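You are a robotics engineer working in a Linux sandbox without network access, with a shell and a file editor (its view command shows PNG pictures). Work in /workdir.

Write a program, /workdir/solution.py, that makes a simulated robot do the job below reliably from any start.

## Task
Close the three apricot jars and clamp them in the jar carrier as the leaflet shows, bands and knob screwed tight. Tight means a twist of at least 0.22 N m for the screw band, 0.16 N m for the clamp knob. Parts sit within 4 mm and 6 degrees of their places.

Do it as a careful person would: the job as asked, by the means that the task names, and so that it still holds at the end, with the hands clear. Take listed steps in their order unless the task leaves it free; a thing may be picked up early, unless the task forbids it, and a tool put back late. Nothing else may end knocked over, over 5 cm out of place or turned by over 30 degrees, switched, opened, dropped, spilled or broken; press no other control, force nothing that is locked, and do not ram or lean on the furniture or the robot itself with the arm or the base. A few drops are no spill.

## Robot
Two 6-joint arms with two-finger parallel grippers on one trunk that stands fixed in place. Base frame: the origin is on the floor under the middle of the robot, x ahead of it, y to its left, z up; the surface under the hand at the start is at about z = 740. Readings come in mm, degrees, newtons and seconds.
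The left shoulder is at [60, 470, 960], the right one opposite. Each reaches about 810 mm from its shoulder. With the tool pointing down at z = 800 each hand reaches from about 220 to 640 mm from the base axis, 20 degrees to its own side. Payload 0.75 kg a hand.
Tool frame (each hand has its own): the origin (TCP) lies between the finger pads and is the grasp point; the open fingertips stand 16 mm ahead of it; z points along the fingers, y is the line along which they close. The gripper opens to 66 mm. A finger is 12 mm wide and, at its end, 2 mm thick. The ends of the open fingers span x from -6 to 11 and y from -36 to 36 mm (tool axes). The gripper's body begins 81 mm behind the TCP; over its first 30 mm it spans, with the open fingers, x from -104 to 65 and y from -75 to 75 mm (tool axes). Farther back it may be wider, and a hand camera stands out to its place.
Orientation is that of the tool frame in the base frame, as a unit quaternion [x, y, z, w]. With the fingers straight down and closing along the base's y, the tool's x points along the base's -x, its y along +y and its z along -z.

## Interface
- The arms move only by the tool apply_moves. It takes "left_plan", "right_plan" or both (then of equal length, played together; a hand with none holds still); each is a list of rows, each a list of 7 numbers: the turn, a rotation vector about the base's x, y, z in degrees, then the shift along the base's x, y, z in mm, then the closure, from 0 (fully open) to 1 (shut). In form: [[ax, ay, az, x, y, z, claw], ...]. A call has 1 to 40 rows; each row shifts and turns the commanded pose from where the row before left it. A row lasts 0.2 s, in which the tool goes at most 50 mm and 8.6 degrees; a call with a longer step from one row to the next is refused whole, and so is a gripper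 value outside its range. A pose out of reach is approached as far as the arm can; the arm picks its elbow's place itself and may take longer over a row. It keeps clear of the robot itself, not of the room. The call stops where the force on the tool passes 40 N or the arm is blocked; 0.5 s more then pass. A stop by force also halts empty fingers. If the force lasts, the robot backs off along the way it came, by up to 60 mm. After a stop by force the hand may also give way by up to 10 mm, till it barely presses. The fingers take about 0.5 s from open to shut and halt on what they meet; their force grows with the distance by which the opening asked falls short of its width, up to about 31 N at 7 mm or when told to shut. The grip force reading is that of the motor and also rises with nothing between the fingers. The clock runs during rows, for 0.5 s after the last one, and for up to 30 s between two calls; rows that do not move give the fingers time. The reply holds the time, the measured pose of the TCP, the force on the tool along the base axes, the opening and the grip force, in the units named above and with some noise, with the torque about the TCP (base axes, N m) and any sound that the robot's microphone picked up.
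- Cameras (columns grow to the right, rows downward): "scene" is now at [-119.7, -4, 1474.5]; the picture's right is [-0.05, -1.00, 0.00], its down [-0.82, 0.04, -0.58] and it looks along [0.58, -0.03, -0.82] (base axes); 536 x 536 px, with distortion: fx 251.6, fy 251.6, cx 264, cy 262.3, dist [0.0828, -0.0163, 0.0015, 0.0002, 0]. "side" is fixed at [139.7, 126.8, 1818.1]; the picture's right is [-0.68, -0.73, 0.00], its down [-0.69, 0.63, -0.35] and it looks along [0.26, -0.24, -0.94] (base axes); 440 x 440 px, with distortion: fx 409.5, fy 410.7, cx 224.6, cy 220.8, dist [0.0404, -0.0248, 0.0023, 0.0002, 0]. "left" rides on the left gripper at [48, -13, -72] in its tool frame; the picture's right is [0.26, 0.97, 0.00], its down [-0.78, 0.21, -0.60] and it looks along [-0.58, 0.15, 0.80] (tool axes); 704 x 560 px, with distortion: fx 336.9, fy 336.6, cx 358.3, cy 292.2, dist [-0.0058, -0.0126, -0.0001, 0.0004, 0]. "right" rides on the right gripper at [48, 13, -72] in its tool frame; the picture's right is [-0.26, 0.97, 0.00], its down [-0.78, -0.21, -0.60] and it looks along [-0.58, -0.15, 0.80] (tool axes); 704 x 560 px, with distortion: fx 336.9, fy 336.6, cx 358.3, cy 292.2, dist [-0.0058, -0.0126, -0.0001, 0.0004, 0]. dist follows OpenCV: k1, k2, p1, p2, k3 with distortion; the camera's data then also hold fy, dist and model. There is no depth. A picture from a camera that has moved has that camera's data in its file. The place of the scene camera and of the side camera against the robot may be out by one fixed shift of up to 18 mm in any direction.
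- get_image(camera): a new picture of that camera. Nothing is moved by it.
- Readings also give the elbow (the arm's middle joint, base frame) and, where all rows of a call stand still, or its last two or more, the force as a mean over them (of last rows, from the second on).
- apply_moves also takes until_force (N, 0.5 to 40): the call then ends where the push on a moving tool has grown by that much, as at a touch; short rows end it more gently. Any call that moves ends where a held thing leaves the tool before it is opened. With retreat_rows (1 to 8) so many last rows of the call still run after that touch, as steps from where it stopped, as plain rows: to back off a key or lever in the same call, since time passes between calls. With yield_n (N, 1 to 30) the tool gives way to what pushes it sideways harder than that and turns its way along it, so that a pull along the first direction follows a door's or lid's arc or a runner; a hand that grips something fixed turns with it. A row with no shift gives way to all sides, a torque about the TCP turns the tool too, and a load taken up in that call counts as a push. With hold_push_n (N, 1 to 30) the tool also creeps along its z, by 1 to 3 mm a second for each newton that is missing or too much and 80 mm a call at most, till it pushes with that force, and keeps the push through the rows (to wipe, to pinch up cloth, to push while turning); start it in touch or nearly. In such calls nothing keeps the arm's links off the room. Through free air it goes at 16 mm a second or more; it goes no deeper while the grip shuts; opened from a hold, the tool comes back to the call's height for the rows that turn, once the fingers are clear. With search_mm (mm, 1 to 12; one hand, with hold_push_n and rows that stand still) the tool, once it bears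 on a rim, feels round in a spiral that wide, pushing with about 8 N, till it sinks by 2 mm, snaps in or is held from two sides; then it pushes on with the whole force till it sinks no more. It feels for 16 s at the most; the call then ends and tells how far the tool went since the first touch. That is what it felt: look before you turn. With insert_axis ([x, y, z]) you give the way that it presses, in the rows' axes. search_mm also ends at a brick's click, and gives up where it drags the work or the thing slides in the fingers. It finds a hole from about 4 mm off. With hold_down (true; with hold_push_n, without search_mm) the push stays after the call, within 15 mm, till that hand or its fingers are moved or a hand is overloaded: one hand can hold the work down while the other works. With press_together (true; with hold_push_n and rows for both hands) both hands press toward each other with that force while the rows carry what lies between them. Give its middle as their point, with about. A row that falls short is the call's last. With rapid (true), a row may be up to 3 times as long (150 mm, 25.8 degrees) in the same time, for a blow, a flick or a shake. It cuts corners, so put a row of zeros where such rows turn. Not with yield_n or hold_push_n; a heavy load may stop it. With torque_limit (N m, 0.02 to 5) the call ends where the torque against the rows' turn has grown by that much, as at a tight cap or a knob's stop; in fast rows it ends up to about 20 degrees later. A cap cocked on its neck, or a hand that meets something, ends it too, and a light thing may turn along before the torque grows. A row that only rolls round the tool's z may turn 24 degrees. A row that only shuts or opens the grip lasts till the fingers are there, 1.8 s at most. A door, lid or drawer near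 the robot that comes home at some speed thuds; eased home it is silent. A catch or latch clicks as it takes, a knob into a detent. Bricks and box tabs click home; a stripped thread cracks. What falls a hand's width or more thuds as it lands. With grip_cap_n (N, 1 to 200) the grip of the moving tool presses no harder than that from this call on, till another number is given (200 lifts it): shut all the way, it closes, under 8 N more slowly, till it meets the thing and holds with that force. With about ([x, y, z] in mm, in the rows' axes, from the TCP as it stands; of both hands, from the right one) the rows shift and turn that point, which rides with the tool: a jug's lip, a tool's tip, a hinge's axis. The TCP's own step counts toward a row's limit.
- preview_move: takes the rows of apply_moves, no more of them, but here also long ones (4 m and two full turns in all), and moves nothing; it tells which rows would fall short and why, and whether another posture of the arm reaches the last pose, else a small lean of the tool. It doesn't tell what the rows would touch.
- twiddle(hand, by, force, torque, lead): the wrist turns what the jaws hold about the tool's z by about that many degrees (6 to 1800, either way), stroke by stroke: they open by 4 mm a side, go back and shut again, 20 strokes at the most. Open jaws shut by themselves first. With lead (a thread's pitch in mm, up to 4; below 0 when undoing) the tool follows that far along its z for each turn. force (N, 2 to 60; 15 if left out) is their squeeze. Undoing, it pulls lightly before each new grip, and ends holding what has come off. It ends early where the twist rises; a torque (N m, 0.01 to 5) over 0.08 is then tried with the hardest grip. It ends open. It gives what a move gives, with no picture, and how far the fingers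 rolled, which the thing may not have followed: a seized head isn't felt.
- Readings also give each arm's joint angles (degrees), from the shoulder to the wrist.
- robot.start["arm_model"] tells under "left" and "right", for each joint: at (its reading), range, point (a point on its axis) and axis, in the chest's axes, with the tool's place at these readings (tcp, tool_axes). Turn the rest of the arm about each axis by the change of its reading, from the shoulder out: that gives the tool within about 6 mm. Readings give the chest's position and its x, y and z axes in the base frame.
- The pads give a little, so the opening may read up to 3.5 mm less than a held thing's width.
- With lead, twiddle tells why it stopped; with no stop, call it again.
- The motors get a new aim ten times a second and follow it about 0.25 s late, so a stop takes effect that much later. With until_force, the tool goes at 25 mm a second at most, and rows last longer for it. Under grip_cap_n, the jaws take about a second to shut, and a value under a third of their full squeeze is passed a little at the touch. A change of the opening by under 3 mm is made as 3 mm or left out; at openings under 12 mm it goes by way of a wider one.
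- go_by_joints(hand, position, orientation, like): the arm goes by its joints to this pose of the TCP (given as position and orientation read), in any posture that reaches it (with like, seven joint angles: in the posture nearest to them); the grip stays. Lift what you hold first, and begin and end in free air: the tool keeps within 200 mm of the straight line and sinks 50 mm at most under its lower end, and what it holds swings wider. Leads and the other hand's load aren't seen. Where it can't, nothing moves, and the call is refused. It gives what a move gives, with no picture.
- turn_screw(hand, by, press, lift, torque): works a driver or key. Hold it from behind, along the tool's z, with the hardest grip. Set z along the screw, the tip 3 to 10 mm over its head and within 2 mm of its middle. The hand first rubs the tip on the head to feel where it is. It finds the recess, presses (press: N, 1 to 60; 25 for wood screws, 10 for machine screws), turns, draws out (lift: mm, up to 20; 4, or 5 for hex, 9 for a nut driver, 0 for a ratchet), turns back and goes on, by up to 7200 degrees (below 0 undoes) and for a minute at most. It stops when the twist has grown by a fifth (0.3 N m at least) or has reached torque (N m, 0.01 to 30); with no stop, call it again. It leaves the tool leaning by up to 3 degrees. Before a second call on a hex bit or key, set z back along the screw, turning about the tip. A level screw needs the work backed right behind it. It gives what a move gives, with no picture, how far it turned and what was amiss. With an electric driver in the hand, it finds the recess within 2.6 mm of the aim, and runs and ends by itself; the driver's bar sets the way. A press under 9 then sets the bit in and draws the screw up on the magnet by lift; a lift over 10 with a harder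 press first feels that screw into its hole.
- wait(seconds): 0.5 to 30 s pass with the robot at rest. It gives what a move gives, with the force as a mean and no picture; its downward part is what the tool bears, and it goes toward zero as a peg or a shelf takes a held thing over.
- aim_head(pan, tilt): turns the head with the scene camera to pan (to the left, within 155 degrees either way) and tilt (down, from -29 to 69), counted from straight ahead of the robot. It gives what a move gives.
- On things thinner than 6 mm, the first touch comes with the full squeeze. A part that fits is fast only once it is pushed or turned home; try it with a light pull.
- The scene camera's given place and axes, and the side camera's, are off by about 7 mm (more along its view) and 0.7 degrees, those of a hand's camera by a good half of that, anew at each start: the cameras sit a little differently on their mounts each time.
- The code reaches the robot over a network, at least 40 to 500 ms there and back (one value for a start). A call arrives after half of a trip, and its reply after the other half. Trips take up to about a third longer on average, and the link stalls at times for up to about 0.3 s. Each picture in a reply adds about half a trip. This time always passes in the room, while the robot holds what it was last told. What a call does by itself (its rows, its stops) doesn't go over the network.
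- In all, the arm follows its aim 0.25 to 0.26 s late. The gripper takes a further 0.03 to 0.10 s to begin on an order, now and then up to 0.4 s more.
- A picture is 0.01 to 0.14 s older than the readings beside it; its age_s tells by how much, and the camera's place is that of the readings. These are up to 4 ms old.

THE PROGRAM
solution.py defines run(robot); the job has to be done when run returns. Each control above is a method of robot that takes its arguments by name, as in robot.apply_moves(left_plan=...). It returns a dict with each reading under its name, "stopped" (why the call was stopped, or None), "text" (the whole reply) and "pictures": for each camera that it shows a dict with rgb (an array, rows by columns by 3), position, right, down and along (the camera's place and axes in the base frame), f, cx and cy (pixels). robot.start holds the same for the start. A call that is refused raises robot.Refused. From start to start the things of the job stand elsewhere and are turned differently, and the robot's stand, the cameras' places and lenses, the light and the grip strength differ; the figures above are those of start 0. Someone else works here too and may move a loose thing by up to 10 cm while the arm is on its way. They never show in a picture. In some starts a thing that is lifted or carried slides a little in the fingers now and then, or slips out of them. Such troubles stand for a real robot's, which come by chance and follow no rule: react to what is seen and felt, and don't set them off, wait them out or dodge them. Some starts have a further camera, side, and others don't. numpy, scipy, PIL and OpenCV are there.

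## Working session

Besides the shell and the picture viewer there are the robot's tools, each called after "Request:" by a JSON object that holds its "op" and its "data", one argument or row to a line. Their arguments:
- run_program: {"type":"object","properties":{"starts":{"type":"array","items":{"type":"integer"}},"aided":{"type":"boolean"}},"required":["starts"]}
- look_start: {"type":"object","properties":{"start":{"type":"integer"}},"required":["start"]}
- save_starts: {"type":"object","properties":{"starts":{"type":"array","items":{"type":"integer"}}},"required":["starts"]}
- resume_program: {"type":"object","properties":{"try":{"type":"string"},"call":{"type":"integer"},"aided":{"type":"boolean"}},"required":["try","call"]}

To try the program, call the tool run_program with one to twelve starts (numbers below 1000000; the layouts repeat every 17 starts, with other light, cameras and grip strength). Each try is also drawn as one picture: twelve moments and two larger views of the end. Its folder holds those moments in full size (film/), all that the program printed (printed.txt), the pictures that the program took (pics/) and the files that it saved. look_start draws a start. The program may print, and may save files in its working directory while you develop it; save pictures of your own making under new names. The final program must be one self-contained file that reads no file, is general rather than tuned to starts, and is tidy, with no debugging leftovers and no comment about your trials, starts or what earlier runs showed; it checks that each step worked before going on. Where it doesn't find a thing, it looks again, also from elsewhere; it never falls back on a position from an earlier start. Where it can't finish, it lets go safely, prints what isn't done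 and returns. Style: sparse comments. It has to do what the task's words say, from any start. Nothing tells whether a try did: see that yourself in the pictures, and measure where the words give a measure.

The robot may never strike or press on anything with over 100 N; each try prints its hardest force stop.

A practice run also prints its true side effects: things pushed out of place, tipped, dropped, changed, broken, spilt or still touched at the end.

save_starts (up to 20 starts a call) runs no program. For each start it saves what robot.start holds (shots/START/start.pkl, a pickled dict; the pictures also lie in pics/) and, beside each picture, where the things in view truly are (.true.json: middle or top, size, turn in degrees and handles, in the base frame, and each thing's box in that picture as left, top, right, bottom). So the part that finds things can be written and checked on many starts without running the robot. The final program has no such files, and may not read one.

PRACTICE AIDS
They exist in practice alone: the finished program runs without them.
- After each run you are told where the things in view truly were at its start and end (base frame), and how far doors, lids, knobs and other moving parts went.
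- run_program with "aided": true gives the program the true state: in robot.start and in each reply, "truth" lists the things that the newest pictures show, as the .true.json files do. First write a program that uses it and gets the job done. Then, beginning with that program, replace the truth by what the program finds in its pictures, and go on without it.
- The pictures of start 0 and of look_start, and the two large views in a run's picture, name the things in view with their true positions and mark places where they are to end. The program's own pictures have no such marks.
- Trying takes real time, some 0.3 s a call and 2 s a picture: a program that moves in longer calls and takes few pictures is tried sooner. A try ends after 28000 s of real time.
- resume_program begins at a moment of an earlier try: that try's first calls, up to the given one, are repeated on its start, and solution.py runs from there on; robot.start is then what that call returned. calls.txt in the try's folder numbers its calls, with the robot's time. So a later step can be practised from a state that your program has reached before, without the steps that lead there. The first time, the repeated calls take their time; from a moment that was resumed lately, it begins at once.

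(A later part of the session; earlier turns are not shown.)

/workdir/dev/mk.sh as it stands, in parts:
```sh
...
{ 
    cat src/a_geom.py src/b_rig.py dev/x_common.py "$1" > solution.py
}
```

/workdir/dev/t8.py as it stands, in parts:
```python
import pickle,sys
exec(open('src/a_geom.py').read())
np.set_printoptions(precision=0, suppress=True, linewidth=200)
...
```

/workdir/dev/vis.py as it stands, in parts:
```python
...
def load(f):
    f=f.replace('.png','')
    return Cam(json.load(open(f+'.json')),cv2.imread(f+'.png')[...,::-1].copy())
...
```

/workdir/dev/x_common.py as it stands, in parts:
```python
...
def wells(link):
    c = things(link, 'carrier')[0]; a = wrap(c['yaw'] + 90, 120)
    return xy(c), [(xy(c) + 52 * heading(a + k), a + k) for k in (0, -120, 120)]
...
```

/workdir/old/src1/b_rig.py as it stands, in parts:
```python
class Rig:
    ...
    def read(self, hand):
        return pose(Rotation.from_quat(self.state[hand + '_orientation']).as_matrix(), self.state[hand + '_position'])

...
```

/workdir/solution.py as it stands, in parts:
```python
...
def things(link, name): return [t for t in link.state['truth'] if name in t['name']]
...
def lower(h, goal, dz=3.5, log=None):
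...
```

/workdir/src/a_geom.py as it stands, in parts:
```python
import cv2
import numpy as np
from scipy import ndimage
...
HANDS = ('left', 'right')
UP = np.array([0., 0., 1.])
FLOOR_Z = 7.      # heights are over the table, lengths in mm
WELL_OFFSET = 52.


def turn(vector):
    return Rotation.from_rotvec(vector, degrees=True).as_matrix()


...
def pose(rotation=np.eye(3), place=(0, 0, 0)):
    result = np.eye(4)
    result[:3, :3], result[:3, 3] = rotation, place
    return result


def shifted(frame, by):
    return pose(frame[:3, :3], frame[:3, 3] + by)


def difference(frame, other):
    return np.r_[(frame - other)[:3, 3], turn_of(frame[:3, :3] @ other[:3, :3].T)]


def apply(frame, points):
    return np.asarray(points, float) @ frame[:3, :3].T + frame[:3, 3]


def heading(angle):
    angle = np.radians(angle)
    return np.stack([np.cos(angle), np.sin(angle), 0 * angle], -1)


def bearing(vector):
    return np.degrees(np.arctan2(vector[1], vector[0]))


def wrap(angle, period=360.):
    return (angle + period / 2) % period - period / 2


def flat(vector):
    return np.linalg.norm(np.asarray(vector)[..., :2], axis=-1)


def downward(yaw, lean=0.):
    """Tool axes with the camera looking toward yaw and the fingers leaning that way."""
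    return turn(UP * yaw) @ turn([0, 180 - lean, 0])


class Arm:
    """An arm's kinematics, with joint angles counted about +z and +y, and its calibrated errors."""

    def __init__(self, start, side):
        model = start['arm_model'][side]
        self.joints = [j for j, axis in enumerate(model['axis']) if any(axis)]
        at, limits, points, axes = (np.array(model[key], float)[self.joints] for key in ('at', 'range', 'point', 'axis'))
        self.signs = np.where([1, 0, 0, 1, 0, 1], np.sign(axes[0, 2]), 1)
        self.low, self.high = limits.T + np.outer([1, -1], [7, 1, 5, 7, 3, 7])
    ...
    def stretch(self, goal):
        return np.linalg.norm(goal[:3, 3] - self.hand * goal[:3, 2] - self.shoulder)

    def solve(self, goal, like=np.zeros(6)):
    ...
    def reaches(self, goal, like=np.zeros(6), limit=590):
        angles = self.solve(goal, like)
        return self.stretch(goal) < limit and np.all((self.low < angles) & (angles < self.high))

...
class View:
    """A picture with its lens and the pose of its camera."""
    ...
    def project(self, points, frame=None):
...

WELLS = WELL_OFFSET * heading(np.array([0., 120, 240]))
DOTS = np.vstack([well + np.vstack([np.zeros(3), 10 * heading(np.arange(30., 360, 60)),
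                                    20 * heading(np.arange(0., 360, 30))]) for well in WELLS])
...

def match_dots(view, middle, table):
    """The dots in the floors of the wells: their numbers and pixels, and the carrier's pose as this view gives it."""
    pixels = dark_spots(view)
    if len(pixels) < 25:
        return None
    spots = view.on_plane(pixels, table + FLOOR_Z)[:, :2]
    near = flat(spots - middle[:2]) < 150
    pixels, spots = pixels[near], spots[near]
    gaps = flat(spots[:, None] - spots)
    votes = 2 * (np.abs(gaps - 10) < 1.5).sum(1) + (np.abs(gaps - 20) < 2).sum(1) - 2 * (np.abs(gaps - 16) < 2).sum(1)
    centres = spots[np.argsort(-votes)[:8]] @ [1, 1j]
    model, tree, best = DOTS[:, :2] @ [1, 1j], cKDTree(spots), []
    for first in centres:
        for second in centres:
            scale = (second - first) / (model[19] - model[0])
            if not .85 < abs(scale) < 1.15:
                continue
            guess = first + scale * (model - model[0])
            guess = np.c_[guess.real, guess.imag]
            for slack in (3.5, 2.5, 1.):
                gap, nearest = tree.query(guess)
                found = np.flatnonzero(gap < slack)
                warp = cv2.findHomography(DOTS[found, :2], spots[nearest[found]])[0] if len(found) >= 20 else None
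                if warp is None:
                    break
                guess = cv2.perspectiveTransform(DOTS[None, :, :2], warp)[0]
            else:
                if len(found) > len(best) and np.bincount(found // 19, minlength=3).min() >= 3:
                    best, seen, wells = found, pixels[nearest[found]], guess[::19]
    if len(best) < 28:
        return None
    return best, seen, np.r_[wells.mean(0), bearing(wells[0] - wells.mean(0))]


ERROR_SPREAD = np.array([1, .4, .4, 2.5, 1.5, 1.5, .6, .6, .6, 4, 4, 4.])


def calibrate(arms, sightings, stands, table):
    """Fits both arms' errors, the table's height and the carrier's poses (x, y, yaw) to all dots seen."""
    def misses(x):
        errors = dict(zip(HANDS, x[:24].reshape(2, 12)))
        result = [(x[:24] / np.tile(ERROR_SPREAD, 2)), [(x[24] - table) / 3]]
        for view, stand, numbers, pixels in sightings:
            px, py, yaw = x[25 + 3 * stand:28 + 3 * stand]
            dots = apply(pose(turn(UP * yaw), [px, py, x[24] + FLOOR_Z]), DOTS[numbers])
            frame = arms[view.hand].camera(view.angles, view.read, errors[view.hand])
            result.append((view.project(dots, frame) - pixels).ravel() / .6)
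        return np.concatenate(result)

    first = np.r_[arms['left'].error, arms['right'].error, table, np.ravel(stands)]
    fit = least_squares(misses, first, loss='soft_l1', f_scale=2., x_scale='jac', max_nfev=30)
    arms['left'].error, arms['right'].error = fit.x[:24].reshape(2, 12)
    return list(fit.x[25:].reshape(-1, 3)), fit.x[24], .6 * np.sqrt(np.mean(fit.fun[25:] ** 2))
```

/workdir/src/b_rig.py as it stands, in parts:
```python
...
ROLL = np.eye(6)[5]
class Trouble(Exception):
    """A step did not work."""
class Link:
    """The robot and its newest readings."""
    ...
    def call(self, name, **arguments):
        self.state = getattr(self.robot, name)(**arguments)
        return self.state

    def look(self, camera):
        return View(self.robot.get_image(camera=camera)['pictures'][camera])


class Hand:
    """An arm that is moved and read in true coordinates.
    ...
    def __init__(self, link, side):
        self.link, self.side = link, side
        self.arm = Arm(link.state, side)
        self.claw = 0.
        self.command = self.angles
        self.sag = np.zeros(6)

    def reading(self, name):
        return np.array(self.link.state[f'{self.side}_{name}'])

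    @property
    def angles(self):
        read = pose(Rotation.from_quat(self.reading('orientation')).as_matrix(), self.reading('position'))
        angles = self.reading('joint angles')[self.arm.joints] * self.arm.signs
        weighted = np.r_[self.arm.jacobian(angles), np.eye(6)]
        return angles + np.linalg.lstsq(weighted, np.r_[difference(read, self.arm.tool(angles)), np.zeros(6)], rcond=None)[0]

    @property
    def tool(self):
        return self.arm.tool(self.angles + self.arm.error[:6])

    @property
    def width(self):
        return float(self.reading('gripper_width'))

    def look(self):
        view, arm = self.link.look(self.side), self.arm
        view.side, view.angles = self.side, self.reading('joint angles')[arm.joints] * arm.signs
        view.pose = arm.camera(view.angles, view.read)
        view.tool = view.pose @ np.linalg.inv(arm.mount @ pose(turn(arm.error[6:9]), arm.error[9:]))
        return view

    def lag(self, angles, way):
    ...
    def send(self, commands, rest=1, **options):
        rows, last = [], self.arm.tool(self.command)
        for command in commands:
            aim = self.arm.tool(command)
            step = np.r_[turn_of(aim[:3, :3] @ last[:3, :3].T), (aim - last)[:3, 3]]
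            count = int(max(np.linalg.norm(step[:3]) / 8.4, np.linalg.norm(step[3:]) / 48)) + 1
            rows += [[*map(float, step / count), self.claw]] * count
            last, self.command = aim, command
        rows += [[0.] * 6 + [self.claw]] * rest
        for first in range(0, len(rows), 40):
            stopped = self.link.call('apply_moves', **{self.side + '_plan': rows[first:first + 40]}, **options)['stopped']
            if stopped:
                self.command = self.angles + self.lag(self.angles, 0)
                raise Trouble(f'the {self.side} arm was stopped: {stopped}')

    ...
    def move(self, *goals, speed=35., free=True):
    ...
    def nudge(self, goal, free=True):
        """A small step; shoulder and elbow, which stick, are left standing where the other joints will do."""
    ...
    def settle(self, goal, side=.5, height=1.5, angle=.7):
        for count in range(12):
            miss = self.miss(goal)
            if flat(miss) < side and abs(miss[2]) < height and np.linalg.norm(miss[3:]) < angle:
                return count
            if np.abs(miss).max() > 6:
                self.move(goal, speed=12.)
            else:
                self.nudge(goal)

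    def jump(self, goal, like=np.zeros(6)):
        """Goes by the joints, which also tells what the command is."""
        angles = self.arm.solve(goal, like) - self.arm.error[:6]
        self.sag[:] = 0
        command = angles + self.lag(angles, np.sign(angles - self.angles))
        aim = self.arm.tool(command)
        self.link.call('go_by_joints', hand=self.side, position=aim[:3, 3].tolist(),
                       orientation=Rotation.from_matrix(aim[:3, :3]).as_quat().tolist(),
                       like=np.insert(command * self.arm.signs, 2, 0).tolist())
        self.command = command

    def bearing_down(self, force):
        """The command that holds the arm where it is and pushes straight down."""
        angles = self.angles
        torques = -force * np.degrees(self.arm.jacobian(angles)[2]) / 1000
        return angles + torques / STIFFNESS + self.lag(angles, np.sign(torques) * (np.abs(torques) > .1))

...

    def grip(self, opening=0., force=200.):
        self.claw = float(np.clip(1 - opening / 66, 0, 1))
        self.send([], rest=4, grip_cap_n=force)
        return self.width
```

```bash
cd /workdir; python3 - <<'EOF'
s=open('src/a_geom.py').read()
i=s.index('WELLS = WELL_OFFSET')
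head,dots=s[:i].rstrip()+'\n',s[i:]
head=head.replace('''import cv2
''','''from collections import namedtuple

import cv2
''',1).replace('''FLOOR_Z = 7.      # heights are over the table, lengths in mm
WELL_OFFSET = 52.
''','''TABLE = 740.

# In mm. grip is the TCP's height over the foot; bodies are upright cylinders (radius, height).
Shape = namedtuple('Shape', 'count radius height grip width opening bodies')
SHAPES = {
    'carrier': Shape(1, 88, 132, 120, 7.5, 28, [(88, 24), (5, 132)]),
    'jar': Shape(3, 28, 90, 66, 54.7, 66, [(28, 90)]),
    'lid': Shape(3, 22.5, 13, 20, 43.9, 62, [(23, 13)]),
    'band': Shape(3, 27, 20, 20, 52.4, 66, [(27, 20)]),
    'star': Shape(1, 80, 16, 21, 22.3, 42, [(80, 3), (12, 16)]),
    'knob': Shape(1, 18, 28, 26, 34.3, 54, [(18, 28)]),
}
SEAT = {'jar': 8, 'lid': 92, 'band': 88, 'star': 108, 'knob': 124.5}    # the foot's height in the full carrier
WELL_OFFSET = 52.
Thing = namedtuple('Thing', 'kind frame')
''').replace('''def downward(yaw''','''def upright(place, yaw=0.):
    return pose(turn(UP * yaw), place)


def yaw_of(frame):
    return bearing(frame[:3, 0])


def tilt_of(frame):
    return np.degrees(np.arccos(min(frame[2, 2], 1)))


def gap(frame, other):
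    return flat((frame - other)[:3, 3])


def downward(yaw''')
open('src/a_geom.py','w').write(head)
dots=dots.replace('def match_dots(view, middle, table)','def match_dots(view, middle)').replace('table + FLOOR_Z',"TABLE + SEAT['jar']").replace('gap, nearest = tree','apart, nearest = tree').replace('(gap < slack)','(apart < slack)')
dots=dots[:dots.index('ERROR_SPREAD')]
dots=dots.replace('''return best, seen, np.r_[wells.mean(0), bearing(wells[0] - wells.mean(0))]''','''return best, seen, upright([*wells.mean(0), TABLE], bearing(wells[0] - wells.mean(0)))''')
dots+='''ERROR_SPREAD = np.array([1, .4, .4, 2.5, 1.5, 1.5, .6, .6, .6, 4, 4, 4.])


def calibrate(arms, sightings):
    """Fits the arms' errors and the carrier's poses to all dots seen; sightings are grouped by where it stood."""
    def misses(x):
        errors = dict(zip(HANDS, x[:24].reshape(2, 12)))
        result = [x[:24] / np.tile(ERROR_SPREAD, 2)]
        for group, (px, py, yaw) in zip(sightings, x[24:].reshape(-1, 3)):
            for view, numbers, pixels, seen in group:
                frame = upright([px, py, TABLE + SEAT['jar']], yaw + 120 * round((yaw_of(seen) - yaw) / 120))
                camera = arms[view.side].camera(view.angles, view.read, errors[view.side])
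                result.append((view.project(apply(frame, DOTS[numbers]), camera) - pixels).ravel() / .6)
        return np.concatenate(result)

    stands = [[*group[0][3][:2, 3], yaw_of(group[0][3])] for group in sightings]
    first = np.r_[arms['left'].error, arms['right'].error, np.ravel(stands)]
    fit = least_squares(misses, first, loss='soft_l1', f_scale=2., x_scale='jac', max_nfev=30)
    arms['left'].error, arms['right'].error = fit.x[:24].reshape(2, 12)
    return upright([*fit.x[-3:-1], TABLE], fit.x[-1]), .6 * np.sqrt(np.mean(fit.fun[24:] ** 2))
'''
open('src/c_dots.py','w').write('\n\n'+dots)
s=open('src/b_rig.py').read()
s=s.replace('''        view.side, view.angles = self.side, self.reading('joint angles')[arm.joints] * arm.signs
        view.pose = arm.camera(view.angles, view.read)
        view.tool = view.pose @ np.linalg.inv(arm.mount @ pose(turn(arm.error[6:9]), arm.error[9:]))
        return view
''','''        view.side, view.width = self.side, self.width
        view.angles = self.reading('joint angles')[arm.joints] * arm.signs
        return self.placed(view)

    def placed(self, view):
        """The view with the true poses of its camera and the tool."""
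        arm = self.arm
        view.pose = arm.camera(view.angles, view.read)
        view.tool = view.pose @ np.linalg.inv(arm.mount @ pose(turn(arm.error[6:9]), arm.error[9:]))
        return view
''')
open('src/b_rig.py','w').write(s)
EOF
cat > src/e_plan.py <<'EOF'


def box(*spans, step=6):
    grids = [np.linspace(low, high, int((high - low) / step) + 2) for low, high in spans]
    return np.stack(np.meshgrid(*grids), -1).reshape(-1, 3)


def gripper(opening):
    """Points of the fingers, the rail, the cameras and the wrist in the tool's frame."""
    fingers = finger(opening, np.arange(-74., 17, 6)).reshape(-1, 3)
    return np.vstack([fingers, fingers * [1, -1, 1], box((-24, 19), (-75, 75), (-100, -75), step=12),
                      box((20, 64), (-24, 24), (-93, -71), step=12), box((-117, -38), (-21, 21), (-141, -97), step=16),
                      box((-38, 30), (-37, 37), (-225, -100), step=24)])


def clearance(points, things):
    """The least distance of the points from the robot's base and the things, and the nearest thing."""
    least, nearest = np.maximum(points[:, 0] - BASE[0], points[:, 2] - BASE[1]).min(), None
    for thing in things:
        local = points - thing.frame[:3, 3]
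        for radius, height in SHAPES[thing.kind].bodies:
            out, over = flat(local) - radius, local[:, 2] - height
            distance = (np.hypot(np.maximum(out, 0), np.maximum(over, 0)) + np.minimum(np.maximum(out, over), 0)).min()
            if distance < least:
                least, nearest = distance, thing
    return least, nearest


def carry_height(kind=None):
    return TABLE + {'carrier': 235, 'jar': 218}.get(kind, 190)


def raised(frame, height):
    return shifted(frame, UP * max(height - frame[2, 3], 0))


def grasp_pose(kind, foot, yaw, lean):
    axes = downward(yaw, lean)
    low = apply(pose(axes), finger(0, np.array([16.])).reshape(-1, 3))[:, 2].min()
    place = foot + UP * (SHAPES[kind].grip - 8) - 8 * axes[:, 2]
    return raised(pose(axes, place), foot[2] + SHAPES[kind].grip - 17 - low if kind != 'jar' else 0)


def hover_pose(kind, grasp):
    shape = SHAPES[kind]
    return shifted(grasp, grasp[:3, 2] * max(shape.height - shape.grip + 38, 48) / grasp[2, 2])


Grasp = namedtuple('Grasp', 'score room blocker hand yaw lean')


def grasp_options(hand, thing, others, leans):
    arm, foot, points = hand.arm, thing.frame[:3, 3], gripper(SHAPES[thing.kind].opening)
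    for lean in leans:
        for swing in (0, -20, 20, -40, 40) if lean else range(-135, 136, 15):
            yaw = bearing(foot - arm.shoulder) + swing
            grasp = grasp_pose(thing.kind, foot, yaw, lean)
            stops = [grasp, hover_pose(thing.kind, grasp), raised(grasp, carry_height(thing.kind))]
            if all(arm.reaches(stop) and abs(arm.solve(stop)[3]) < 70 for stop in stops):
                room, blocker = clearance(np.vstack([apply(stop, points) for stop in stops[:2]]), others)
                cost = abs(swing) * (.1 if lean else .015) + lean * .05 + 4 * (lean > 0) + arm.stretch(grasp) / 200
                yield Grasp(min(room, 14) - cost, room, blocker, hand, yaw, lean)


def best_grasp(hands, thing, others, leans=(0, 15, 25, 35, 42, 48, 52)):
    options = [option for hand in hands for option in grasp_options(hand, thing, others, leans)]
    if not options:
        raise Trouble(f'the {thing.kind} is out of reach')
    return max(options, key=lambda option: option.score)


def free_spot(hand, thing, lean, others, avoid):
    """A place on the table where the thing can be set down and taken again from straight above."""
    shape, shoulder, best = SHAPES[thing.kind], hand.arm.shoulder, (-np.inf, None)
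    points = gripper(shape.opening)
    for spot in box((270, 600), (-520, 520), (TABLE, TABLE), step=25)[::2]:
        grasp = grasp_pose(thing.kind, spot, bearing(spot - shoulder), lean)
        if not 300 < flat(spot - shoulder) < 525 or in_zones(spot, shape.radius + 15, avoid) or not hand.arm.reaches(grasp):
            continue
        room = min([flat(other.frame[:3, 3] - spot) - SHAPES[other.kind].radius - shape.radius for other in others] + [70])
        score = min(room, 3 * clearance(apply(grasp, points), others)[0]) - flat(spot - thing.frame[:3, 3]) / 25
        if room > 15 and score > best[0]:
            best = score, spot
    if best[0] < 0:
        raise Trouble(f'there is no room to set the {thing.kind} down')
    return best[1]


def in_zones(place, radius, zones):
    return any(flat(place - middle) < radius + size for middle, size in zones)
EOF
cat > src/d_sight.py <<'EOF'


BASE = 172, 838    # the front and the top of the robot's base


def finger(opening, depths):
    """The corners of a finger's sections at these places along the tool's z."""
    back, front, outer = (np.interp(depths, [-75, -55, -45, -20, 0, 16], sizes)
                          for sizes in ([-24, -25, -31, -19, -10, -6], [19, 22, 29, 18, 12, 11], [27, 27, 27, 19, 10, 3]))
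    return np.array([np.c_[x, opening / 2 + y, depths] for x in (back, 0 * back, front) for y in (0 * outer, outer)])


def hull_mask(view, hulls, margin):
    mask = np.zeros(view.rgb.shape[:2], np.uint8)
    for points in hulls:
        hull = cv2.convexHull(view.project(points).round().astype(np.int32))
        cv2.fillConvexPoly(mask, hull, 1)
        cv2.polylines(mask, [hull], True, 1, 2 * margin + 1)
    return mask > 0


def finger_mask(view, margin):
    sections = [finger(view.width, np.array(span)).reshape(-1, 3) for span in ([16., 0], [0., -20], [-20., -45], [-45., -62])]
    return hull_mask(view, [apply(view.tool, points * [1, side, 1]) for points in sections for side in (1, -1)], margin)
EOF
cat > dev/d.py <<'EOF'
import pickle,json,glob,sys,time
for f in ('a_geom','b_rig','c_dots','d_sight','e_plan'): exec(open(f'/workdir/src/{f}.py').read())
np.set_printoptions(precision=1, suppress=True, linewidth=200)
def V(d): v=View.__new__(View); v.__dict__.update(d); return v
def layout(n):
    T={}
    for f in glob.glob(f'/workdir/shots/{n}/pics/*.true.json'):
        j=json.load(open(f)); j=j if isinstance(j,list) else j['things']
        for t in j: T[(t['name'],tuple(t['centre']))]=t
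    return list(T.values())
def as_things(truth):
    out=[]
    for t in truth:
        k=t['name'].split()[-1]
        if k not in SHAPES: continue
        p=np.array(t['centre'],float)-UP*SHAPES[k].height/2; y=t['yaw']+90
        if k=='star': p=p-16.1*heading(y)
        out.append(Thing(k,upright(p,y)))
    return out
def sheet(ims,cols,sc=1,out='/workdir/tmp/m.png',labels=None):
    ims=[cv2.resize(np.ascontiguousarray(i),None,fx=sc,fy=sc,interpolation=cv2.INTER_AREA if sc<1 else cv2.INTER_LINEAR) for i in ims]
    H=max(i.shape[0] for i in ims);W=max(i.shape[1] for i in ims); o=np.zeros(((len(ims)+cols-1)//cols*H,cols*W,3),np.uint8)
    for k,i in enumerate(ims):
        if i.ndim==2: i=np.dstack([i]*3)
        i=np.ascontiguousarray(np.clip(i,0,255).astype(np.uint8))
        if labels: cv2.putText(i,str(labels[k]),(3,13),0,.45,(255,255,0),1)
        o[k//cols*H:k//cols*H+i.shape[0],k%cols*W:k%cols*W+i.shape[1]]=i
    cv2.imwrite(out,o[...,::-1])
EOF
cat > tmp/q.py <<'EOF'
exec(open('dev/d.py').read())
S=pickle.load(open('runs/018_start2/shots.pkl','rb')); ims=[]
for k in (2,19,1):
    v=V(S[k][1]); v.width=S[k][2]; m=finger_mask(v,0); im=v.rgb.copy(); im[cv2.morphologyEx(m.astype(np.uint8),cv2.MORPH_GRADIENT,np.ones((3,3)))>0]=(255,0,255); ims.append(im[::-1,::-1])
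s=pickle.load(open('shots/2/start.pkl','rb')); v=View(s['pictures']['scene']); im=v.rgb.copy()
for x in range(200,901,100):
  for y in range(-800,801,100): cv2.circle(im,tuple(v.project([x,y,740]).round().astype(int)),1,(255,0,0) if x%500 and y%400 else (255,255,0),-1)
ims.append(cv2.resize(im[60:340,90:440],None,fx=2,fy=2))
sheet(ims,2,.75)
class H: pass
hs=[]
for side in HANDS: h=H(); h.arm=Arm(s,side); h.side=side; hs.append(h)
for n in range(17):
    T=as_things(layout(n)); o=[]
    for t in T:
        try: g=best_grasp(hs,t,[u for u in T if u is not t]); o.append('%s:%s%d/%d/%d'%(t.kind[:2],g.hand.side[0],g.lean,wrap(g.yaw-bearing(t.frame[:3,3]-g.hand.arm.shoulder)),min(g.room,99))) if g.lean>25 or g.room<12 else 0
        except Trouble as e: o.append(str(e))
    print(n,' '.join(o))
EOF
time python3 tmp/q.py
```

```text
0 li:r42/0/7 li:r42/0/29
1 ba:r48/0/19 kn:l42/-20/-13
2 li:r35/0/23 st:l42/0/71 ba:r35/0/22
3 ba:r15/0/11
4 
5 kn:r35/0/51
6 ca:l35/0/99 ba:r48/0/27
7 st:l35/0/86
8 ca:l42/0/78
9 li:r35/0/31 st:l42/0/50
10 li:r42/0/33 kn:r35/0/25
11 ja:r48/0/50
12 
13 ca:l35/0/96 li:r42/0/26 li:r42/0/24
14 ca:r35/0/77 ba:r35/0/15
15 kn:r42/0/18
16 ja:l35/0/67 kn:l35/0/19
real	0m11.813s
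user	0m11.742s
sys	0m0.160s
```

View /workdir/tmp/m.png

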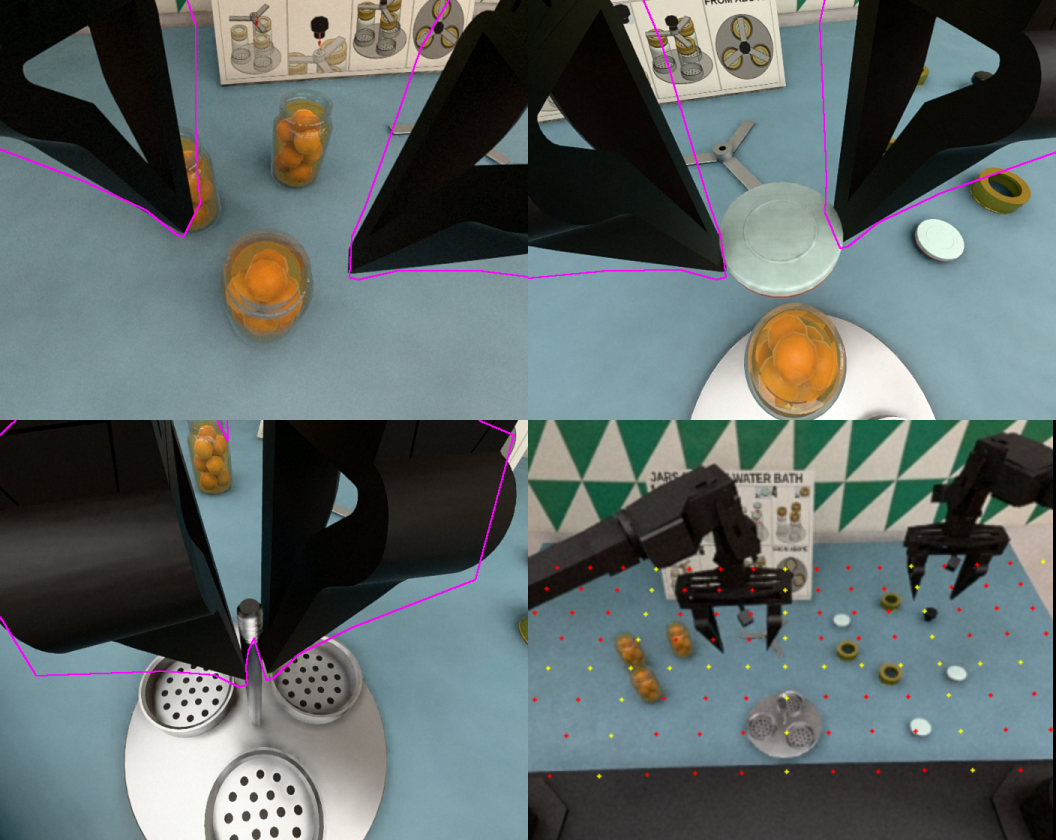

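```bash
cd /workdir; python3 - <<'EOF'
s=open('src/d_sight.py').read()
s=s.replace('''    back, front, outer = (np.interp(depths, [-75, -55, -45, -20, 0, 16], sizes)
                          for sizes in ([-24, -25, -31, -19, -10, -6], [19, 22, 29, 18, 12, 11], [27, 27, 27, 19, 10, 3]))
    return np.array([np.c_[x, opening / 2 + y, depths] for x in (back, 0 * back, front) for y in (0 * outer, outer)])''','''    back, front, inner, outer = (np.interp(depths, [-75, -55, -45, -20, 0, 16], sizes) for sizes in (
        [-24, -25, -31, -19, -10, -6], [19, 22, 29, 18, 12, 11], [8, 6, 5, 3, 1, 0], [27, 27, 27, 19, 10, 3]))
    return np.array([np.c_[x, opening / 2 + y, depths] for x in (back, 0 * back, front) for y in (inner, outer)])''')
open('src/d_sight.py','w').write(s)
s=open('src/b_rig.py').read()
s=s.replace('''        self.state = getattr(self.robot, name)(**arguments)
        return self.state
''','''        try:
            self.state = getattr(self.robot, name)(**arguments)
        except self.robot.Refused as refusal:
            raise Trouble(f'{name} was refused: {refusal}') from None
        return self.state
''')
s=s.replace('''        self.sag = np.zeros(6)

    def reading''','''        self.sag = np.zeros(6)
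        self.load = None    # the thing held, with its frame in the tool's
        self.parked = False

    def reading''')
s=s.replace('''    def look(self):
        view''','''    @property
    def twist(self):
        return -float(self.reading('moment') @ self.tool[:3, 2])

    def look(self):
        view''')
s=s.replace('''        rows += [[0.] * 6 + [self.claw]] * rest
''','''        rows += [[0.] * 6 + [self.claw]] * rest
        self.parked = False
''')
s=s.replace('''                return count
''','''                return
''').replace('for count in range(12):\n            miss','for _ in range(12):\n            miss')
s=s.replace('''    def jump(self''','''    def lower(self, goal):
        """Small steps down until the goal or a touch; tells how high above the goal it ended."""
        stalls = 0
        while stalls < 2 and (height := -self.miss(goal)[2]) > .7:
            self.nudge(shifted(goal, UP * (max(height - 3.5, -1) - 2.5 * stalls)), free=False)
            stalls = stalls + 1 if height + self.miss(goal)[2] < .7 else 0
        return -self.miss(goal)[2]

    def wiggle(self):
        start = self.bearing_down(4)
        self.send([start + ROLL * angle for angle in (0, 6, 0, -6, 0)])

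    def highest(self, goal, height):
        """The goal raised to the height, or as near to it as the arm reaches."""
        while height > goal[2, 3] and not self.arm.reaches(raised(goal, height), self.angles, 596):
            height -= 3
        return raised(goal, height)

    def rise(self):
        height = carry_height(self.load and self.load.kind)
        if self.tool[2, 3] < height - 8:
            top = self.highest(self.tool, height)
            self.move(self.highest(self.tool, min(self.tool[2, 3] + 25, height)), top, speed=20.)

    def travel(self, goal):
        """Up, across and down to the goal."""
        self.rise()
        self.move(self.highest(goal, carry_height(self.load and self.load.kind)), goal, speed=25. if self.load else 35.)

    def park(self):
        if not self.parked:
            self.rise()
            self.jump(pose(downward(0), [290, .92 * self.arm.shoulder[1], TABLE + 270]))
            self.parked = True

    def jump(self''')
s=s.replace('''        self.command = command

    def bearing''','''        self.command, self.parked = command, False

    def bearing''')
s=s.replace('''    def grip(self, opening=0., force=200.):
        self.claw = float(np.clip(1 - opening / 66, 0, 1))
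        self.send([], rest=4, grip_cap_n=force)
        return self.width
''','''    def grip(self, opening=0.):
        self.claw = float(np.clip(1 - opening / 66, 0, 1))
        self.send([], rest=4)
        return self.width

    def release(self, opening):
        """Takes the strain off the arm, so that it does not spring away, and opens."""
        self.send([self.bearing_down(0)])
        self.load = None
        self.grip(opening)
''')
open('src/b_rig.py','w').write(s)
s=open('src/e_plan.py').read()
i=s.index('def carry_height'); j=s.index('def grasp_pose')
a=open('src/a_geom.py').read()
a=a.replace('def difference(','''def raised(frame, height):
    return shifted(frame, UP * max(height - frame[2, 3], 0))


def difference(''').replace('class Arm:','''def carry_height(kind=None):
    return TABLE + {'carrier': 235, 'jar': 218}.get(kind, 190)


class Arm:''')
open('src/a_geom.py','w').write(a)
s=s[:i]+s[j:]
s=s.replace('''Grasp = namedtuple''','''def holding_pose(grip, foot, yaw, lean=0.):
    """The tool's pose that stands a thing, held with this grip, upright on its foot."""
    axes = downward(yaw, lean)
    axes = turn(np.degrees(np.cross(axes @ grip[:3, 2], UP))) @ axes
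    return pose(axes, foot - axes @ grip[:3, 3])


Grasp = namedtuple''')
open('src/e_plan.py','w').write(s)
EOF
cat > src/f_job.py <<'EOF'


STATION = np.array([302., 0, TABLE])    # both arms reach all wells here
HOLDS = (('left', -115), ('left', -85), ('right', 85))    # for each well, the hand that holds its jar and its heading
KEEP_FREE = [(STATION, 103)] + [(STATION + well - back * heading(way), 30)
                                for well, (_, way) in zip(WELLS, HOLDS) for back in (90, 125, 160)]
SURVEY = [(250, 520, 1040, 15, 0), (450, 520, 1030, 10, 0), (580, 460, 1020, 0, 15),
          (560, 200, 1020, -15, 15), (420, 190, 1030, -15, 0), (255, 160, 1040, -10, 0)]    # x, y, z, yaw, lean

# How far over its seat a part comes to rest when it is set on, and how much higher it first meets the rim.
RESTS = {'jar': (0, 16), 'lid': (0, 6), 'band': (6, 11), 'star': (0, 24), 'knob': (6.5, 1.5)}
FEELS = [np.zeros(3), *(1.5 * heading(np.array([0., 180, 60, 240, 120, 300]))), *(3 * heading(np.arange(0., 360, 45)))]
Thread = namedtuple('Thread', 'pitch stroke most needed aim')
THREADS = {'band': Thread(4, 112, 1100, .22, .35), 'knob': Thread(1.25, 272, 3000, .16, .29)}

# Spreads of a guess: sideways and up in mm, tilt and yaw in degrees.
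ON_TABLE, IN_HAND, IN_PLACE = (5, 2, 0, 4), (3, 3, 3, 3), (2.5, 2.5, 2, 3)


class Job:
    def __init__(self, robot):
        self.link = Link(robot)
        self.hands = {side: Hand(self.link, side) for side in HANDS}
        self.things = []       # what stands on the table, apart from the carrier
        self.carrier = None    # its frame, with x toward the first well
        self.fitted = []       # (kind, well)
        self.sightings = []
        self.holder = None

    # Looking

    def use(self, hand):
        for other in self.hands.values():
            if other is not hand and other is not self.holder:
                other.park()
        return hand

    def survey(self):
        views = []
        for hand in self.hands.values():
            side = np.sign(self.use(hand).arm.shoulder[1])
            for x, y, z, yaw, lean in SURVEY:
                hand.travel(pose(downward(side * yaw, lean), [x, side * y, z]))
                views.append(hand.look())
        return views

    def note(self, view, hidden=()):
        """Adds what the view shows to what is known."""
        for thing in spot(view, [Thing('carrier', self.carrier), *hidden]):
            self.things = [other for other in self.things if gap(other.frame, thing.frame) > 25] + [thing]

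    def take_stock(self):
        views = self.survey()
        self.place_carrier(find_carrier(views))
        if not self.fitted:
            self.calibrate(fresh=not self.sightings)
        self.things = []
        for view in views:
            self.note(self.hands[view.side].placed(view))

    def place_carrier(self, frame):
        if frame is None:
            raise Trouble('the carrier is not where it was')
        near = yaw_of(self.carrier) if self.fitted else 0
        self.carrier = upright([*frame[:2, 3], TABLE], near + wrap(yaw_of(frame) - near, 120))

    def calibrate(self, fresh=True):
        """Both hands look at the dots in the wells from many sides."""
        group, middle = [], self.carrier[:3, 3]
        for hand in self.hands.values():
            self.use(hand).rise()
            for goal in viewpoints(hand.arm, middle):
                hand.move(goal)
                view = hand.look()
                if found := match_dots(view, middle):
                    group.append((view, *found))
        if len(group) < 5:
            raise Trouble('the wells of the carrier were not seen')
        arms = {side: hand.arm for side, hand in self.hands.items()}
        frame, miss = calibrate(arms, self.sightings + [group])
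        if miss > 2:
            raise Trouble('the carrier moved while it was measured')
        self.sightings.append(group)
        self.place_carrier(frame)

    def seat(self, kind, well):
        place = np.zeros(3) if well is None else WELLS[well]
        return self.carrier @ pose(place=place + UP * SEAT[kind])

    def yaw_over(self, hand, well):
        """Over a well, the fingers stand clear of the post."""
        straight = bearing(self.carrier[:3, 3] - hand.arm.shoulder)
        return straight if well is None else straight + wrap(yaw_of(self.carrier) + 120 * well - straight, 180)

    def inspect(self, hand, well):
        """A view from over the well or the post, which also brings the carrier's pose up to date."""
        self.use(hand).grip(66)
        foot = self.seat('jar', well)[:3, 3]
        hand.travel(pose(downward(self.yaw_over(hand, well)), [*foot[:2], carry_height()]))
        view = hand.look()
        self.place_carrier(measure_carrier(view, self.carrier, self.fitted))
        return view

    def check_grip(self, hand, view):
        kind, grip = hand.load
        frame = measure(view, kind, view.tool @ grip, IN_HAND, held=True) if kind != 'carrier' else view.tool @ grip
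        if frame is None or abs(hand.width - SHAPES[kind].width) > 3.5:
            raise Trouble(f'the {kind} is not held as it should be')
        hand.load = Thing(kind, np.linalg.inv(view.tool) @ frame)
        return hand.load.frame

    # Handling things on the table

    def around(self, thing):
        """All that stands in the way of a hand that goes for the thing."""
        others = [other for other in self.things if thing.kind != other.kind or gap(other.frame, thing.frame) > 25]
        if thing.kind != 'carrier':
            others += [Thing('carrier', self.carrier)]
            others += [Thing(kind, self.seat(kind, well)) for kind, well in self.fitted]
        return others

    def plan(self, thing):
        hands = [hand for hand in self.hands.values() if hand is not self.holder]
        grasp = best_grasp(hands, thing, self.around(thing))
        if grasp.room < 3 and grasp.blocker is not None and any(grasp.blocker is other for other in self.things):
            blocker = grasp.blocker
            way = [(thing.frame[:3, 3] - back * heading(grasp.yaw), 80) for back in (0, 80, 160)]
            self.shift(blocker, best_grasp(hands, blocker, self.around(blocker)), way)
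            grasp = best_grasp(hands, thing, self.around(thing))
        return grasp

    def pick(self, thing, grasp):
        kind, shape, hand = thing.kind, SHAPES[thing.kind], self.use(grasp.hand)
        hover = hover_pose(kind, grasp_pose(kind, thing.frame[:3, 3], grasp.yaw, grasp.lean))
        hand.grip(shape.opening)
        hand.travel(hand.highest(hover, carry_height()))
        self.note(hand.look())
        points = gripper(shape.opening)
        if clearance(apply(hover, points), self.around(thing))[0] < 2:
            raise Trouble(f'there is no room over the {kind}')
        hand.move(hover, speed=20.)
        view = hand.look()
        frame = measure_carrier(view, thing.frame, self.fitted) if kind == 'carrier' else measure(view, kind, thing.frame, ON_TABLE)
        if frame is None:
            raise Trouble(f'the {kind} is not where it was')
        goal = grasp_pose(kind, frame[:3, 3], grasp.yaw, grasp.lean)
        if clearance(apply(goal, points), self.around(thing))[0] < 0:
            raise Trouble(f'there is no room around the {kind}')
        above = shifted(goal, UP * (shape.height - shape.grip + 23))
        hand.move(above, speed=12.)
        hand.settle(above, 1.2, 2.5, 1.5)
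        hand.move(goal, speed=6.)
        hand.settle(goal, 1., 1.2, 1.)
        grip = np.linalg.inv(hand.tool) @ frame
        if abs(hand.grip() - shape.width) > 3:
            hand.release(shape.opening)
            raise Trouble(f'the fingers missed the {kind}')
        grip[1, 3] = 0
        hand.load = Thing(kind, grip)
        self.things = [other for other in self.things if gap(other.frame, frame) > 25]
        hand.rise()
        self.check_grip(hand, hand.look())

    def set_down(self, hand, foot, yaw, lean):
        kind, grip = hand.load
        hand.travel(holding_pose(grip, foot + 22 * UP, yaw, lean))
        grip = self.check_grip(hand, hand.look())
        goal = holding_pose(grip, foot - 3 * UP, yaw, lean)
        hand.move(shifted(goal, 12 * UP), speed=8.)
        hand.settle(shifted(goal, 12 * UP), 1.5, 3, 1.)
        if hand.lower(goal) > 9:
            raise Trouble(f'something is under the {kind}')
        frame = upright([*(hand.tool @ grip)[:2, 3], TABLE], yaw_of(hand.tool @ grip))
        hand.release(SHAPES[kind].opening)
        hand.rise()
        return frame

    def put_aside(self, hand, avoid=()):
        kind, grip = hand.load
        lean = tilt_of(np.diag([1, 1, -1, 1]) @ grip)
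        for _ in range(3):
            thing = Thing(kind, hand.tool @ grip)
            others = self.around(Thing(kind, pose(place=hand.arm.shoulder)))
            foot = free_spot(hand, thing, lean, others, [*KEEP_FREE, *avoid])
            yaw = bearing(foot - hand.arm.shoulder)
            hand.travel(hand.highest(holding_pose(grip, foot + 25 * heading(yaw), yaw, lean), carry_height(kind)))
            view = hand.look()
            self.note(view, [Thing(kind, view.tool @ grip)])
            if not in_zones(foot, SHAPES[kind].radius + 12, [(other.frame[:3, 3], SHAPES[other.kind].radius) for other in self.things]):
                self.things.append(Thing(kind, self.set_down(hand, foot, yaw, lean)))
                return self.things[-1]
        raise Trouble(f'there is no room to set the {kind} down')

    def shift(self, thing, grasp, avoid=()):
        self.pick(thing, grasp)
        return self.put_aside(grasp.hand, avoid)

    def clear(self, zones):
        while found := [thing for thing in self.things if in_zones(thing.frame[:3, 3], SHAPES[thing.kind].radius, zones)]:
            thing = max(found, key=lambda thing: SHAPES[thing.kind].height)
            self.shift(thing, self.plan(thing))

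    def fetch(self, kind):
        """The handiest thing of a kind, brought to where a hand can take it from straight above."""
        found = [thing for thing in self.things if thing.kind == kind]
        if not found:
            raise Trouble(f'no {kind} was found')
        thing = min(found, key=lambda thing: min(flat(thing.frame[:3, 3] - hand.arm.shoulder) for hand in self.hands.values()))
        grasp = self.plan(thing)
        if grasp.lean:
            thing = self.shift(thing, grasp)
            grasp = best_grasp([grasp.hand], thing, self.around(thing), [0])
        return thing, grasp

    def station_carrier(self):
        """Brings the carrier to where both hands reach its wells, with one well straight ahead."""
        for _ in range(4):
            slack = 2 if self.fitted else 1
            if flat(self.carrier[:3, 3] - STATION) < 6 * slack and abs(yaw_of(self.carrier)) < 5 * slack:
                return
            self.clear(KEEP_FREE[:1])
            carrier = Thing('carrier', self.carrier)
            grasp = self.plan(carrier)
            straight = bearing(STATION - grasp.hand.arm.shoulder)
            if not grasp.lean:
                grasp = grasp._replace(yaw=bearing(self.carrier[:3, 3] - grasp.hand.arm.shoulder))
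            self.pick(carrier, grasp)
            yaw = straight if grasp.lean else straight + wrap(grasp.yaw - yaw_of(self.carrier) - straight, 120)
            self.place_carrier(self.set_down(grasp.hand, STATION, yaw, grasp.lean))
            self.inspect(grasp.hand, None)
        raise Trouble('the carrier could not be brought within reach of both hands')

    # Putting together

    def is_seated(self, view, kind, well, over=0):
        seat = shifted(self.seat(kind, well), UP * over)
        frame = measure(view, kind, seat, IN_PLACE)
        if frame is None or gap(frame, seat) > 4 or abs(frame[2, 3] - seat[2, 3]) > 3.2 or tilt_of(frame) > 5:
            return None
        return frame if kind != 'star' or abs(wrap(yaw_of(frame) - yaw_of(seat), 120)) < 4 else None

    def target(self, view, kind, well):
        """Where the foot of the part comes to rest."""
        foot = self.seat(kind, well)[:3, 3] + UP * RESTS[kind][0]
        if kind == 'band':
            lid = self.is_seated(view, 'lid', well)
            if lid is None:
                raise Trouble('a lid is not on its jar')
            foot[:2] = lid[:2, 3]
        return foot

    def offer(self, hand, well, foot):
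        """Brings the part in the hand over its place; gives the tool's pose with the part set on."""
        kind, grip = hand.load
        yaw = self.yaw_over(hand, well)
        for height in (45, 8):
            if kind == 'star':
                yaw += wrap(yaw_of(self.carrier) - yaw_of(holding_pose(grip, foot, yaw) @ grip), 120)
            elif kind == 'knob':
                yaw = self.yaw_over(hand, well) + THREADS[kind].stroke / 2
            goal = holding_pose(grip, foot + UP * (RESTS[kind][1] + height), yaw)
            if height > 10:
                hand.travel(hand.highest(goal, carry_height(kind)))
                if measure_carrier(hand.look(), self.carrier, self.fitted, hand.load) is None:
                    raise Trouble('the carrier is not where it was')
            hand.move(goal, speed=12.)
            grip = self.check_grip(hand, hand.look())
        if kind == 'star':
            yaw += wrap(yaw_of(self.carrier) - yaw_of(holding_pose(grip, foot, yaw) @ grip), 120)
        return holding_pose(grip, foot, yaw)

    def set_on(self, hand, goal):
        kind = hand.load.kind
        depth = RESTS[kind][1]
        for offset in FEELS:
            aim = shifted(goal, offset)
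            hand.settle(shifted(aim, UP * (depth + 4)))
            height = hand.lower(aim)
            for _ in range(3):
                if kind != 'lid' and 2.5 < height < depth + 3:
                    hand.wiggle()
                    height = hand.lower(aim)
            if height < (depth + 2 if kind == 'lid' else 3.5) and (kind != 'knob' or self.start_thread(hand)):
                return
        raise Trouble(f'the {kind} did not go on')

    def fit(self, kind, well=None):
        self.station_carrier()
        thing, grasp = self.fetch(kind)
        hand = grasp.hand
        foot = self.target(self.inspect(hand, well), kind, well)
        self.pick(thing, grasp)
        self.set_on(hand, self.offer(hand, well, foot))
        hand.release(min(SHAPES[kind].opening, SHAPES[kind].width + 12))
        hand.rise()
        self.fitted.append((kind, well))
        if self.is_seated(self.inspect(hand, well), kind, well, RESTS[kind][0]) is None:
            raise Trouble(f'the {kind} does not sit in its place')

    def hold_jar(self, well):
        side, way = HOLDS[well]
        hand, forward = self.use(self.hands[side]), heading(way + yaw_of(self.carrier))
        goal = pose(downward(bearing(forward), 84), self.seat('jar', well)[:3, 3] + 57 * UP - 6 * forward)
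        hand.grip(66)
        hand.park()
        hand.jump(shifted(goal, 140 * UP - 70 * forward), 60 * np.sign(hand.arm.shoulder[1]) * np.eye(6)[3])
        self.holder = hand
        hand.move(shifted(goal, 15 * UP - 70 * forward), shifted(goal, -45 * forward), speed=15.)
        hand.settle(shifted(goal, -45 * forward), 1, 2, 1.5)
        hand.move(goal, speed=8.)
        hand.settle(goal, 1, 2, 1.5)
        if abs(hand.grip() - SHAPES['jar'].width) > 3:
            raise Trouble('the fingers missed the jar')
        hand.send([hand.bearing_down(0)])
        return self.hands[HANDS[1 - HANDS.index(side)]]

    def free_jar(self):
        hand, self.holder = self.holder, None
        hand.release(66)
        back = shifted(hand.tool, -70 * heading(bearing(hand.tool[:3, 2])))
        hand.move(shifted(back, 15 * UP), raised(back, TABLE + 215), speed=15.)
        hand.park()

    def stroke(self, hand, thread, running):
        """Turns clockwise under a light push; tells how far, and the twist beyond that of the free thread."""
        start, done, strained, twist = hand.bearing_down(3), 0, 0, 0
        while done < thread.stroke and twist < thread.aim and strained < 30:
            step = 8 if twist < .13 else 1.5
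            hand.roll(step, start + ROLL * done, rest=2)
            done += step
            twist = hand.twist - np.median(running)
            if twist < .13:
                running.append(hand.twist)
            strained = strained + step if twist > thread.needed + .04 else 0
        return done, twist

    def start_thread(self, hand):
        """Turns the knob and tries it with a light pull."""
        done, _ = self.stroke(hand, THREADS['knob'], [.05])
        height = hand.tool[2, 3]
        hand.send([hand.bearing_down(-4)], rest=2)
        rise = hand.tool[2, 3] - height
        log('pull', done, rise)
        if rise < 2.2:
            return True
        hand.move(shifted(hand.tool, 5 * UP), speed=8.)
        hand.roll(-done, hand.command)
        return False

    def tighten(self, kind, well=None):
        self.station_carrier()
        self.clear(KEEP_FREE)
        shape, thread = SHAPES[kind], THREADS[kind]
        held = 1 if well is None else well
        self.inspect(self.hands[HOLDS[held][0]], None)
        hand = self.hold_jar(held)
        frame = measure(self.inspect(hand, well), kind, shifted(self.seat(kind, well), 4 * UP), IN_PLACE)
        if frame is None:
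            raise Trouble(f'the {kind} is not in its place')
        middle = self.yaw_over(hand, well)
        goal = grasp_pose(kind, frame[:3, 3], middle + thread.stroke / 2, 0)
        opening, running, turned, twist = shape.width + 10, [.05], 0, 0
        hand.travel(shifted(goal, 28 * UP))
        hand.settle(shifted(goal, 28 * UP), 1, 2, 1)
        while twist < thread.needed + .04:
            if turned > thread.most:
                raise Trouble(f'the {kind} does not get tight')
            hand.settle(goal, .8, 1.5, 1)
            if abs(hand.grip() - shape.width) > 3:
                raise Trouble(f'the fingers missed the {kind}')
            done, twist = self.stroke(hand, thread, running)
            log(kind, well, done, round(twist, 2), np.median(running))
            hand.release(opening)
            turned += done
            if twist < thread.needed + .04:
                hand.roll(-done, hand.bearing_down(0))
                goal[2, 3] = max(goal[2, 3] - thread.pitch * done / 360, TABLE + SEAT[kind] + shape.grip)
        hand.rise()
        hand.park()
        self.free_jar()
        if self.is_seated(self.inspect(hand, well), kind, well) is None:
            raise Trouble(f'the {kind} is tight but not down in its place')

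    def let_go(self):
        for hand in self.hands.values():
            if hand is not self.holder and not hand.parked:
                if hand.load and abs(hand.width - SHAPES[hand.load.kind].width) < 5:
                    self.put_aside(hand)
                hand.release(min(hand.width + 12, 66))
                hand.park()
        if self.holder:
            self.free_jar()

    def prepare(self):
        if self.carrier is None:
            self.take_stock()
        self.station_carrier()
        self.calibrate()

    def steps(self):
        yield 'setting up the carrier', self.prepare, ()
        for kind in ('jar', 'lid', 'band'):
            for well in range(3):
                yield f'setting on {kind} {well + 1}', self.fit, (kind, well)
        for well in range(3):
            yield f'tightening band {well + 1}', self.tighten, ('band', well)
        yield 'setting on the star', self.fit, ('star',)
        yield 'setting on the knob', self.fit, ('knob',)
        yield 'tightening the knob', self.tighten, ('knob',)


def run(robot):
    job = Job(robot)
    steps, failures, lost = list(job.steps()), 0, False
    while steps and failures < 4:
        name, step, arguments = steps[0]
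        try:
            if lost:
                job.let_go()
                job.take_stock()
            log(name)
            step(*arguments)
            steps, failures, lost = steps[1:], 0, False
        except Trouble as trouble:
            print(f'{name}: {trouble}')
            log(f'TROUBLE {name}: {trouble}')
            failures, lost = failures + 1, True
    job.let_go()
    print('Not done: ' + ', '.join(name for name, _, _ in steps) if steps else 'The jars are closed and clamped.')
EOF
cat >> src/e_plan.py <<'EOF'


def viewpoints(arm, middle, count=7):
    """Poses that show the place from several sides and distances, with the wrist turned differently."""
    dice = np.random.default_rng(1)
    for roll in np.linspace(-80, 80, count):
        for _ in range(300):
            yaw, lean, side, spin, ahead, beside, distance = dice.uniform(
                [-15, -25, -12, -20, -.58, -.1, 240], [15, 25, 12, 20, -.2, .1, 330])
            axes = downward(bearing(middle - arm.shoulder) + yaw, lean) @ turn([side, 0, 0]) @ turn(UP * (roll + spin))
            sight = axes @ [ahead, beside, .8] / np.linalg.norm([ahead, beside, .8])
            goal = pose(axes, middle - distance * sight - axes @ arm.mount[:3, 3])
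            if goal[2, 3] > carry_height() - 10 and goal[0, 3] > BASE[0] + 50 and sight[2] < -.65 and arm.reaches(goal):
                yield goal
                break
EOF
cat > dev/log.py <<'EOF'


import pickle, traceback, sys, time
np.set_printoptions(precision=1, suppress=True, linewidth=200)
OUT = open('out.txt', 'w'); SH = open('shots.pkl', 'wb'); G = {'n': 0}
def log(*a): print('%.0f #%d' % (G['link'].state['time_s'], G['n']), *a, file=OUT, flush=True)
def as_things(truth):
    out = []
    for t in truth or []:
        k = t['name'].split()[-1]
        if k not in SHAPES: continue
        p = np.array(t['centre'], float) - UP * SHAPES[k].height / 2; y = t['yaw'] + 90
        if k == 'star': p = p - 16.1 * heading(y)
        out.append(Thing(k, upright(p, y)))
    return out
_li = Link.__init__
def _init(self, robot): _li(self, robot); G['link'] = self
Link.__init__ = _init
def _look(self, camera):
    r = self.robot.get_image(camera=camera); v = View(r['pictures'][camera]); v.truth = r.get('truth'); G['n'] += 1; v.n = G['n']
    v.tag = '/'.join(f.name for f in traceback.extract_stack()[-5:-2] if f.name not in ('run', '_run', '<module>'))
    return v
Link.look = _look
def record(view, what, *args):
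    d = {k: x for k, x in view.__dict__.items() if k in ('read', 'pose', 'tool', 'lens', 'dist', 'side', 'width', 'angles', 'truth', 'n', 'tag')}
    if not hasattr(view, 'saved'): d['png'] = cv2.imencode('.jpg', view.rgb[..., ::-1], [cv2.IMWRITE_JPEG_QUALITY, 97, cv2.IMWRITE_JPEG_SAMPLING_FACTOR, cv2.IMWRITE_JPEG_SAMPLING_FACTOR_444])[1]; view.saved = True
    pickle.dump((what, d, [[tuple(t) for t in a] if isinstance(a, list) else tuple(a) if isinstance(a, Thing) else a for a in args]), SH); SH.flush()
_cal = calibrate
def calibrate(arms, s):
    r = _cal(arms, s); log('cal', [len(g) for g in s], round(r[1], 2), r[0][:2, 3], round(yaw_of(r[0]), 1)); G['err'] = [a.error for a in arms.values()]; return r
_run = run
def run(robot):
    try: _run(robot)
    except Exception: log(traceback.format_exc()[-900:])
    log('end', 'cpu %.0f' % time.process_time())
EOF
cat > dev/stub.py <<'EOF'
def _near(view, kind, guess, r):
    c = [t.frame for t in as_things(view.truth) if t.kind == kind and np.linalg.norm((t.frame - guess)[:3, 3]) < r]
    if not c: return None
    f = c[0]
    y = yaw_of(guess) + (wrap(yaw_of(f) - yaw_of(guess), 120) if kind in ('star', 'carrier') else 0)
    return upright(f[:3, 3], y)
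def spot(view, hidden):
    record(view, 'spot', hidden)
    return [t for t in as_things(view.truth) if t.kind != 'carrier' and t.frame[2, 3] < TABLE + 4]
def find_carrier(views):
    return [t.frame for v in views for t in as_things(v.truth) if t.kind == 'carrier'][-1]
def measure(view, kind, guess, spread, held=False):
    record(view, 'measure', kind, guess, spread, held); return _near(view, kind, guess, 15)
def measure_carrier(view, guess, fitted, load=None):
    record(view, 'carrier', guess, fitted, load); return _near(view, 'carrier', guess, 15)
EOF
cat > dev/mk.sh <<'EOF'
mk() { cat src/[a-f]_*.py "$@" > solution.py; }
EOF
. dev/mk.sh; mk dev/log.py dev/stub.py; python3 -c "exec(open('solution.py').read())"; rm -f out.txt shots.pkl
```

```text
(no output)
```

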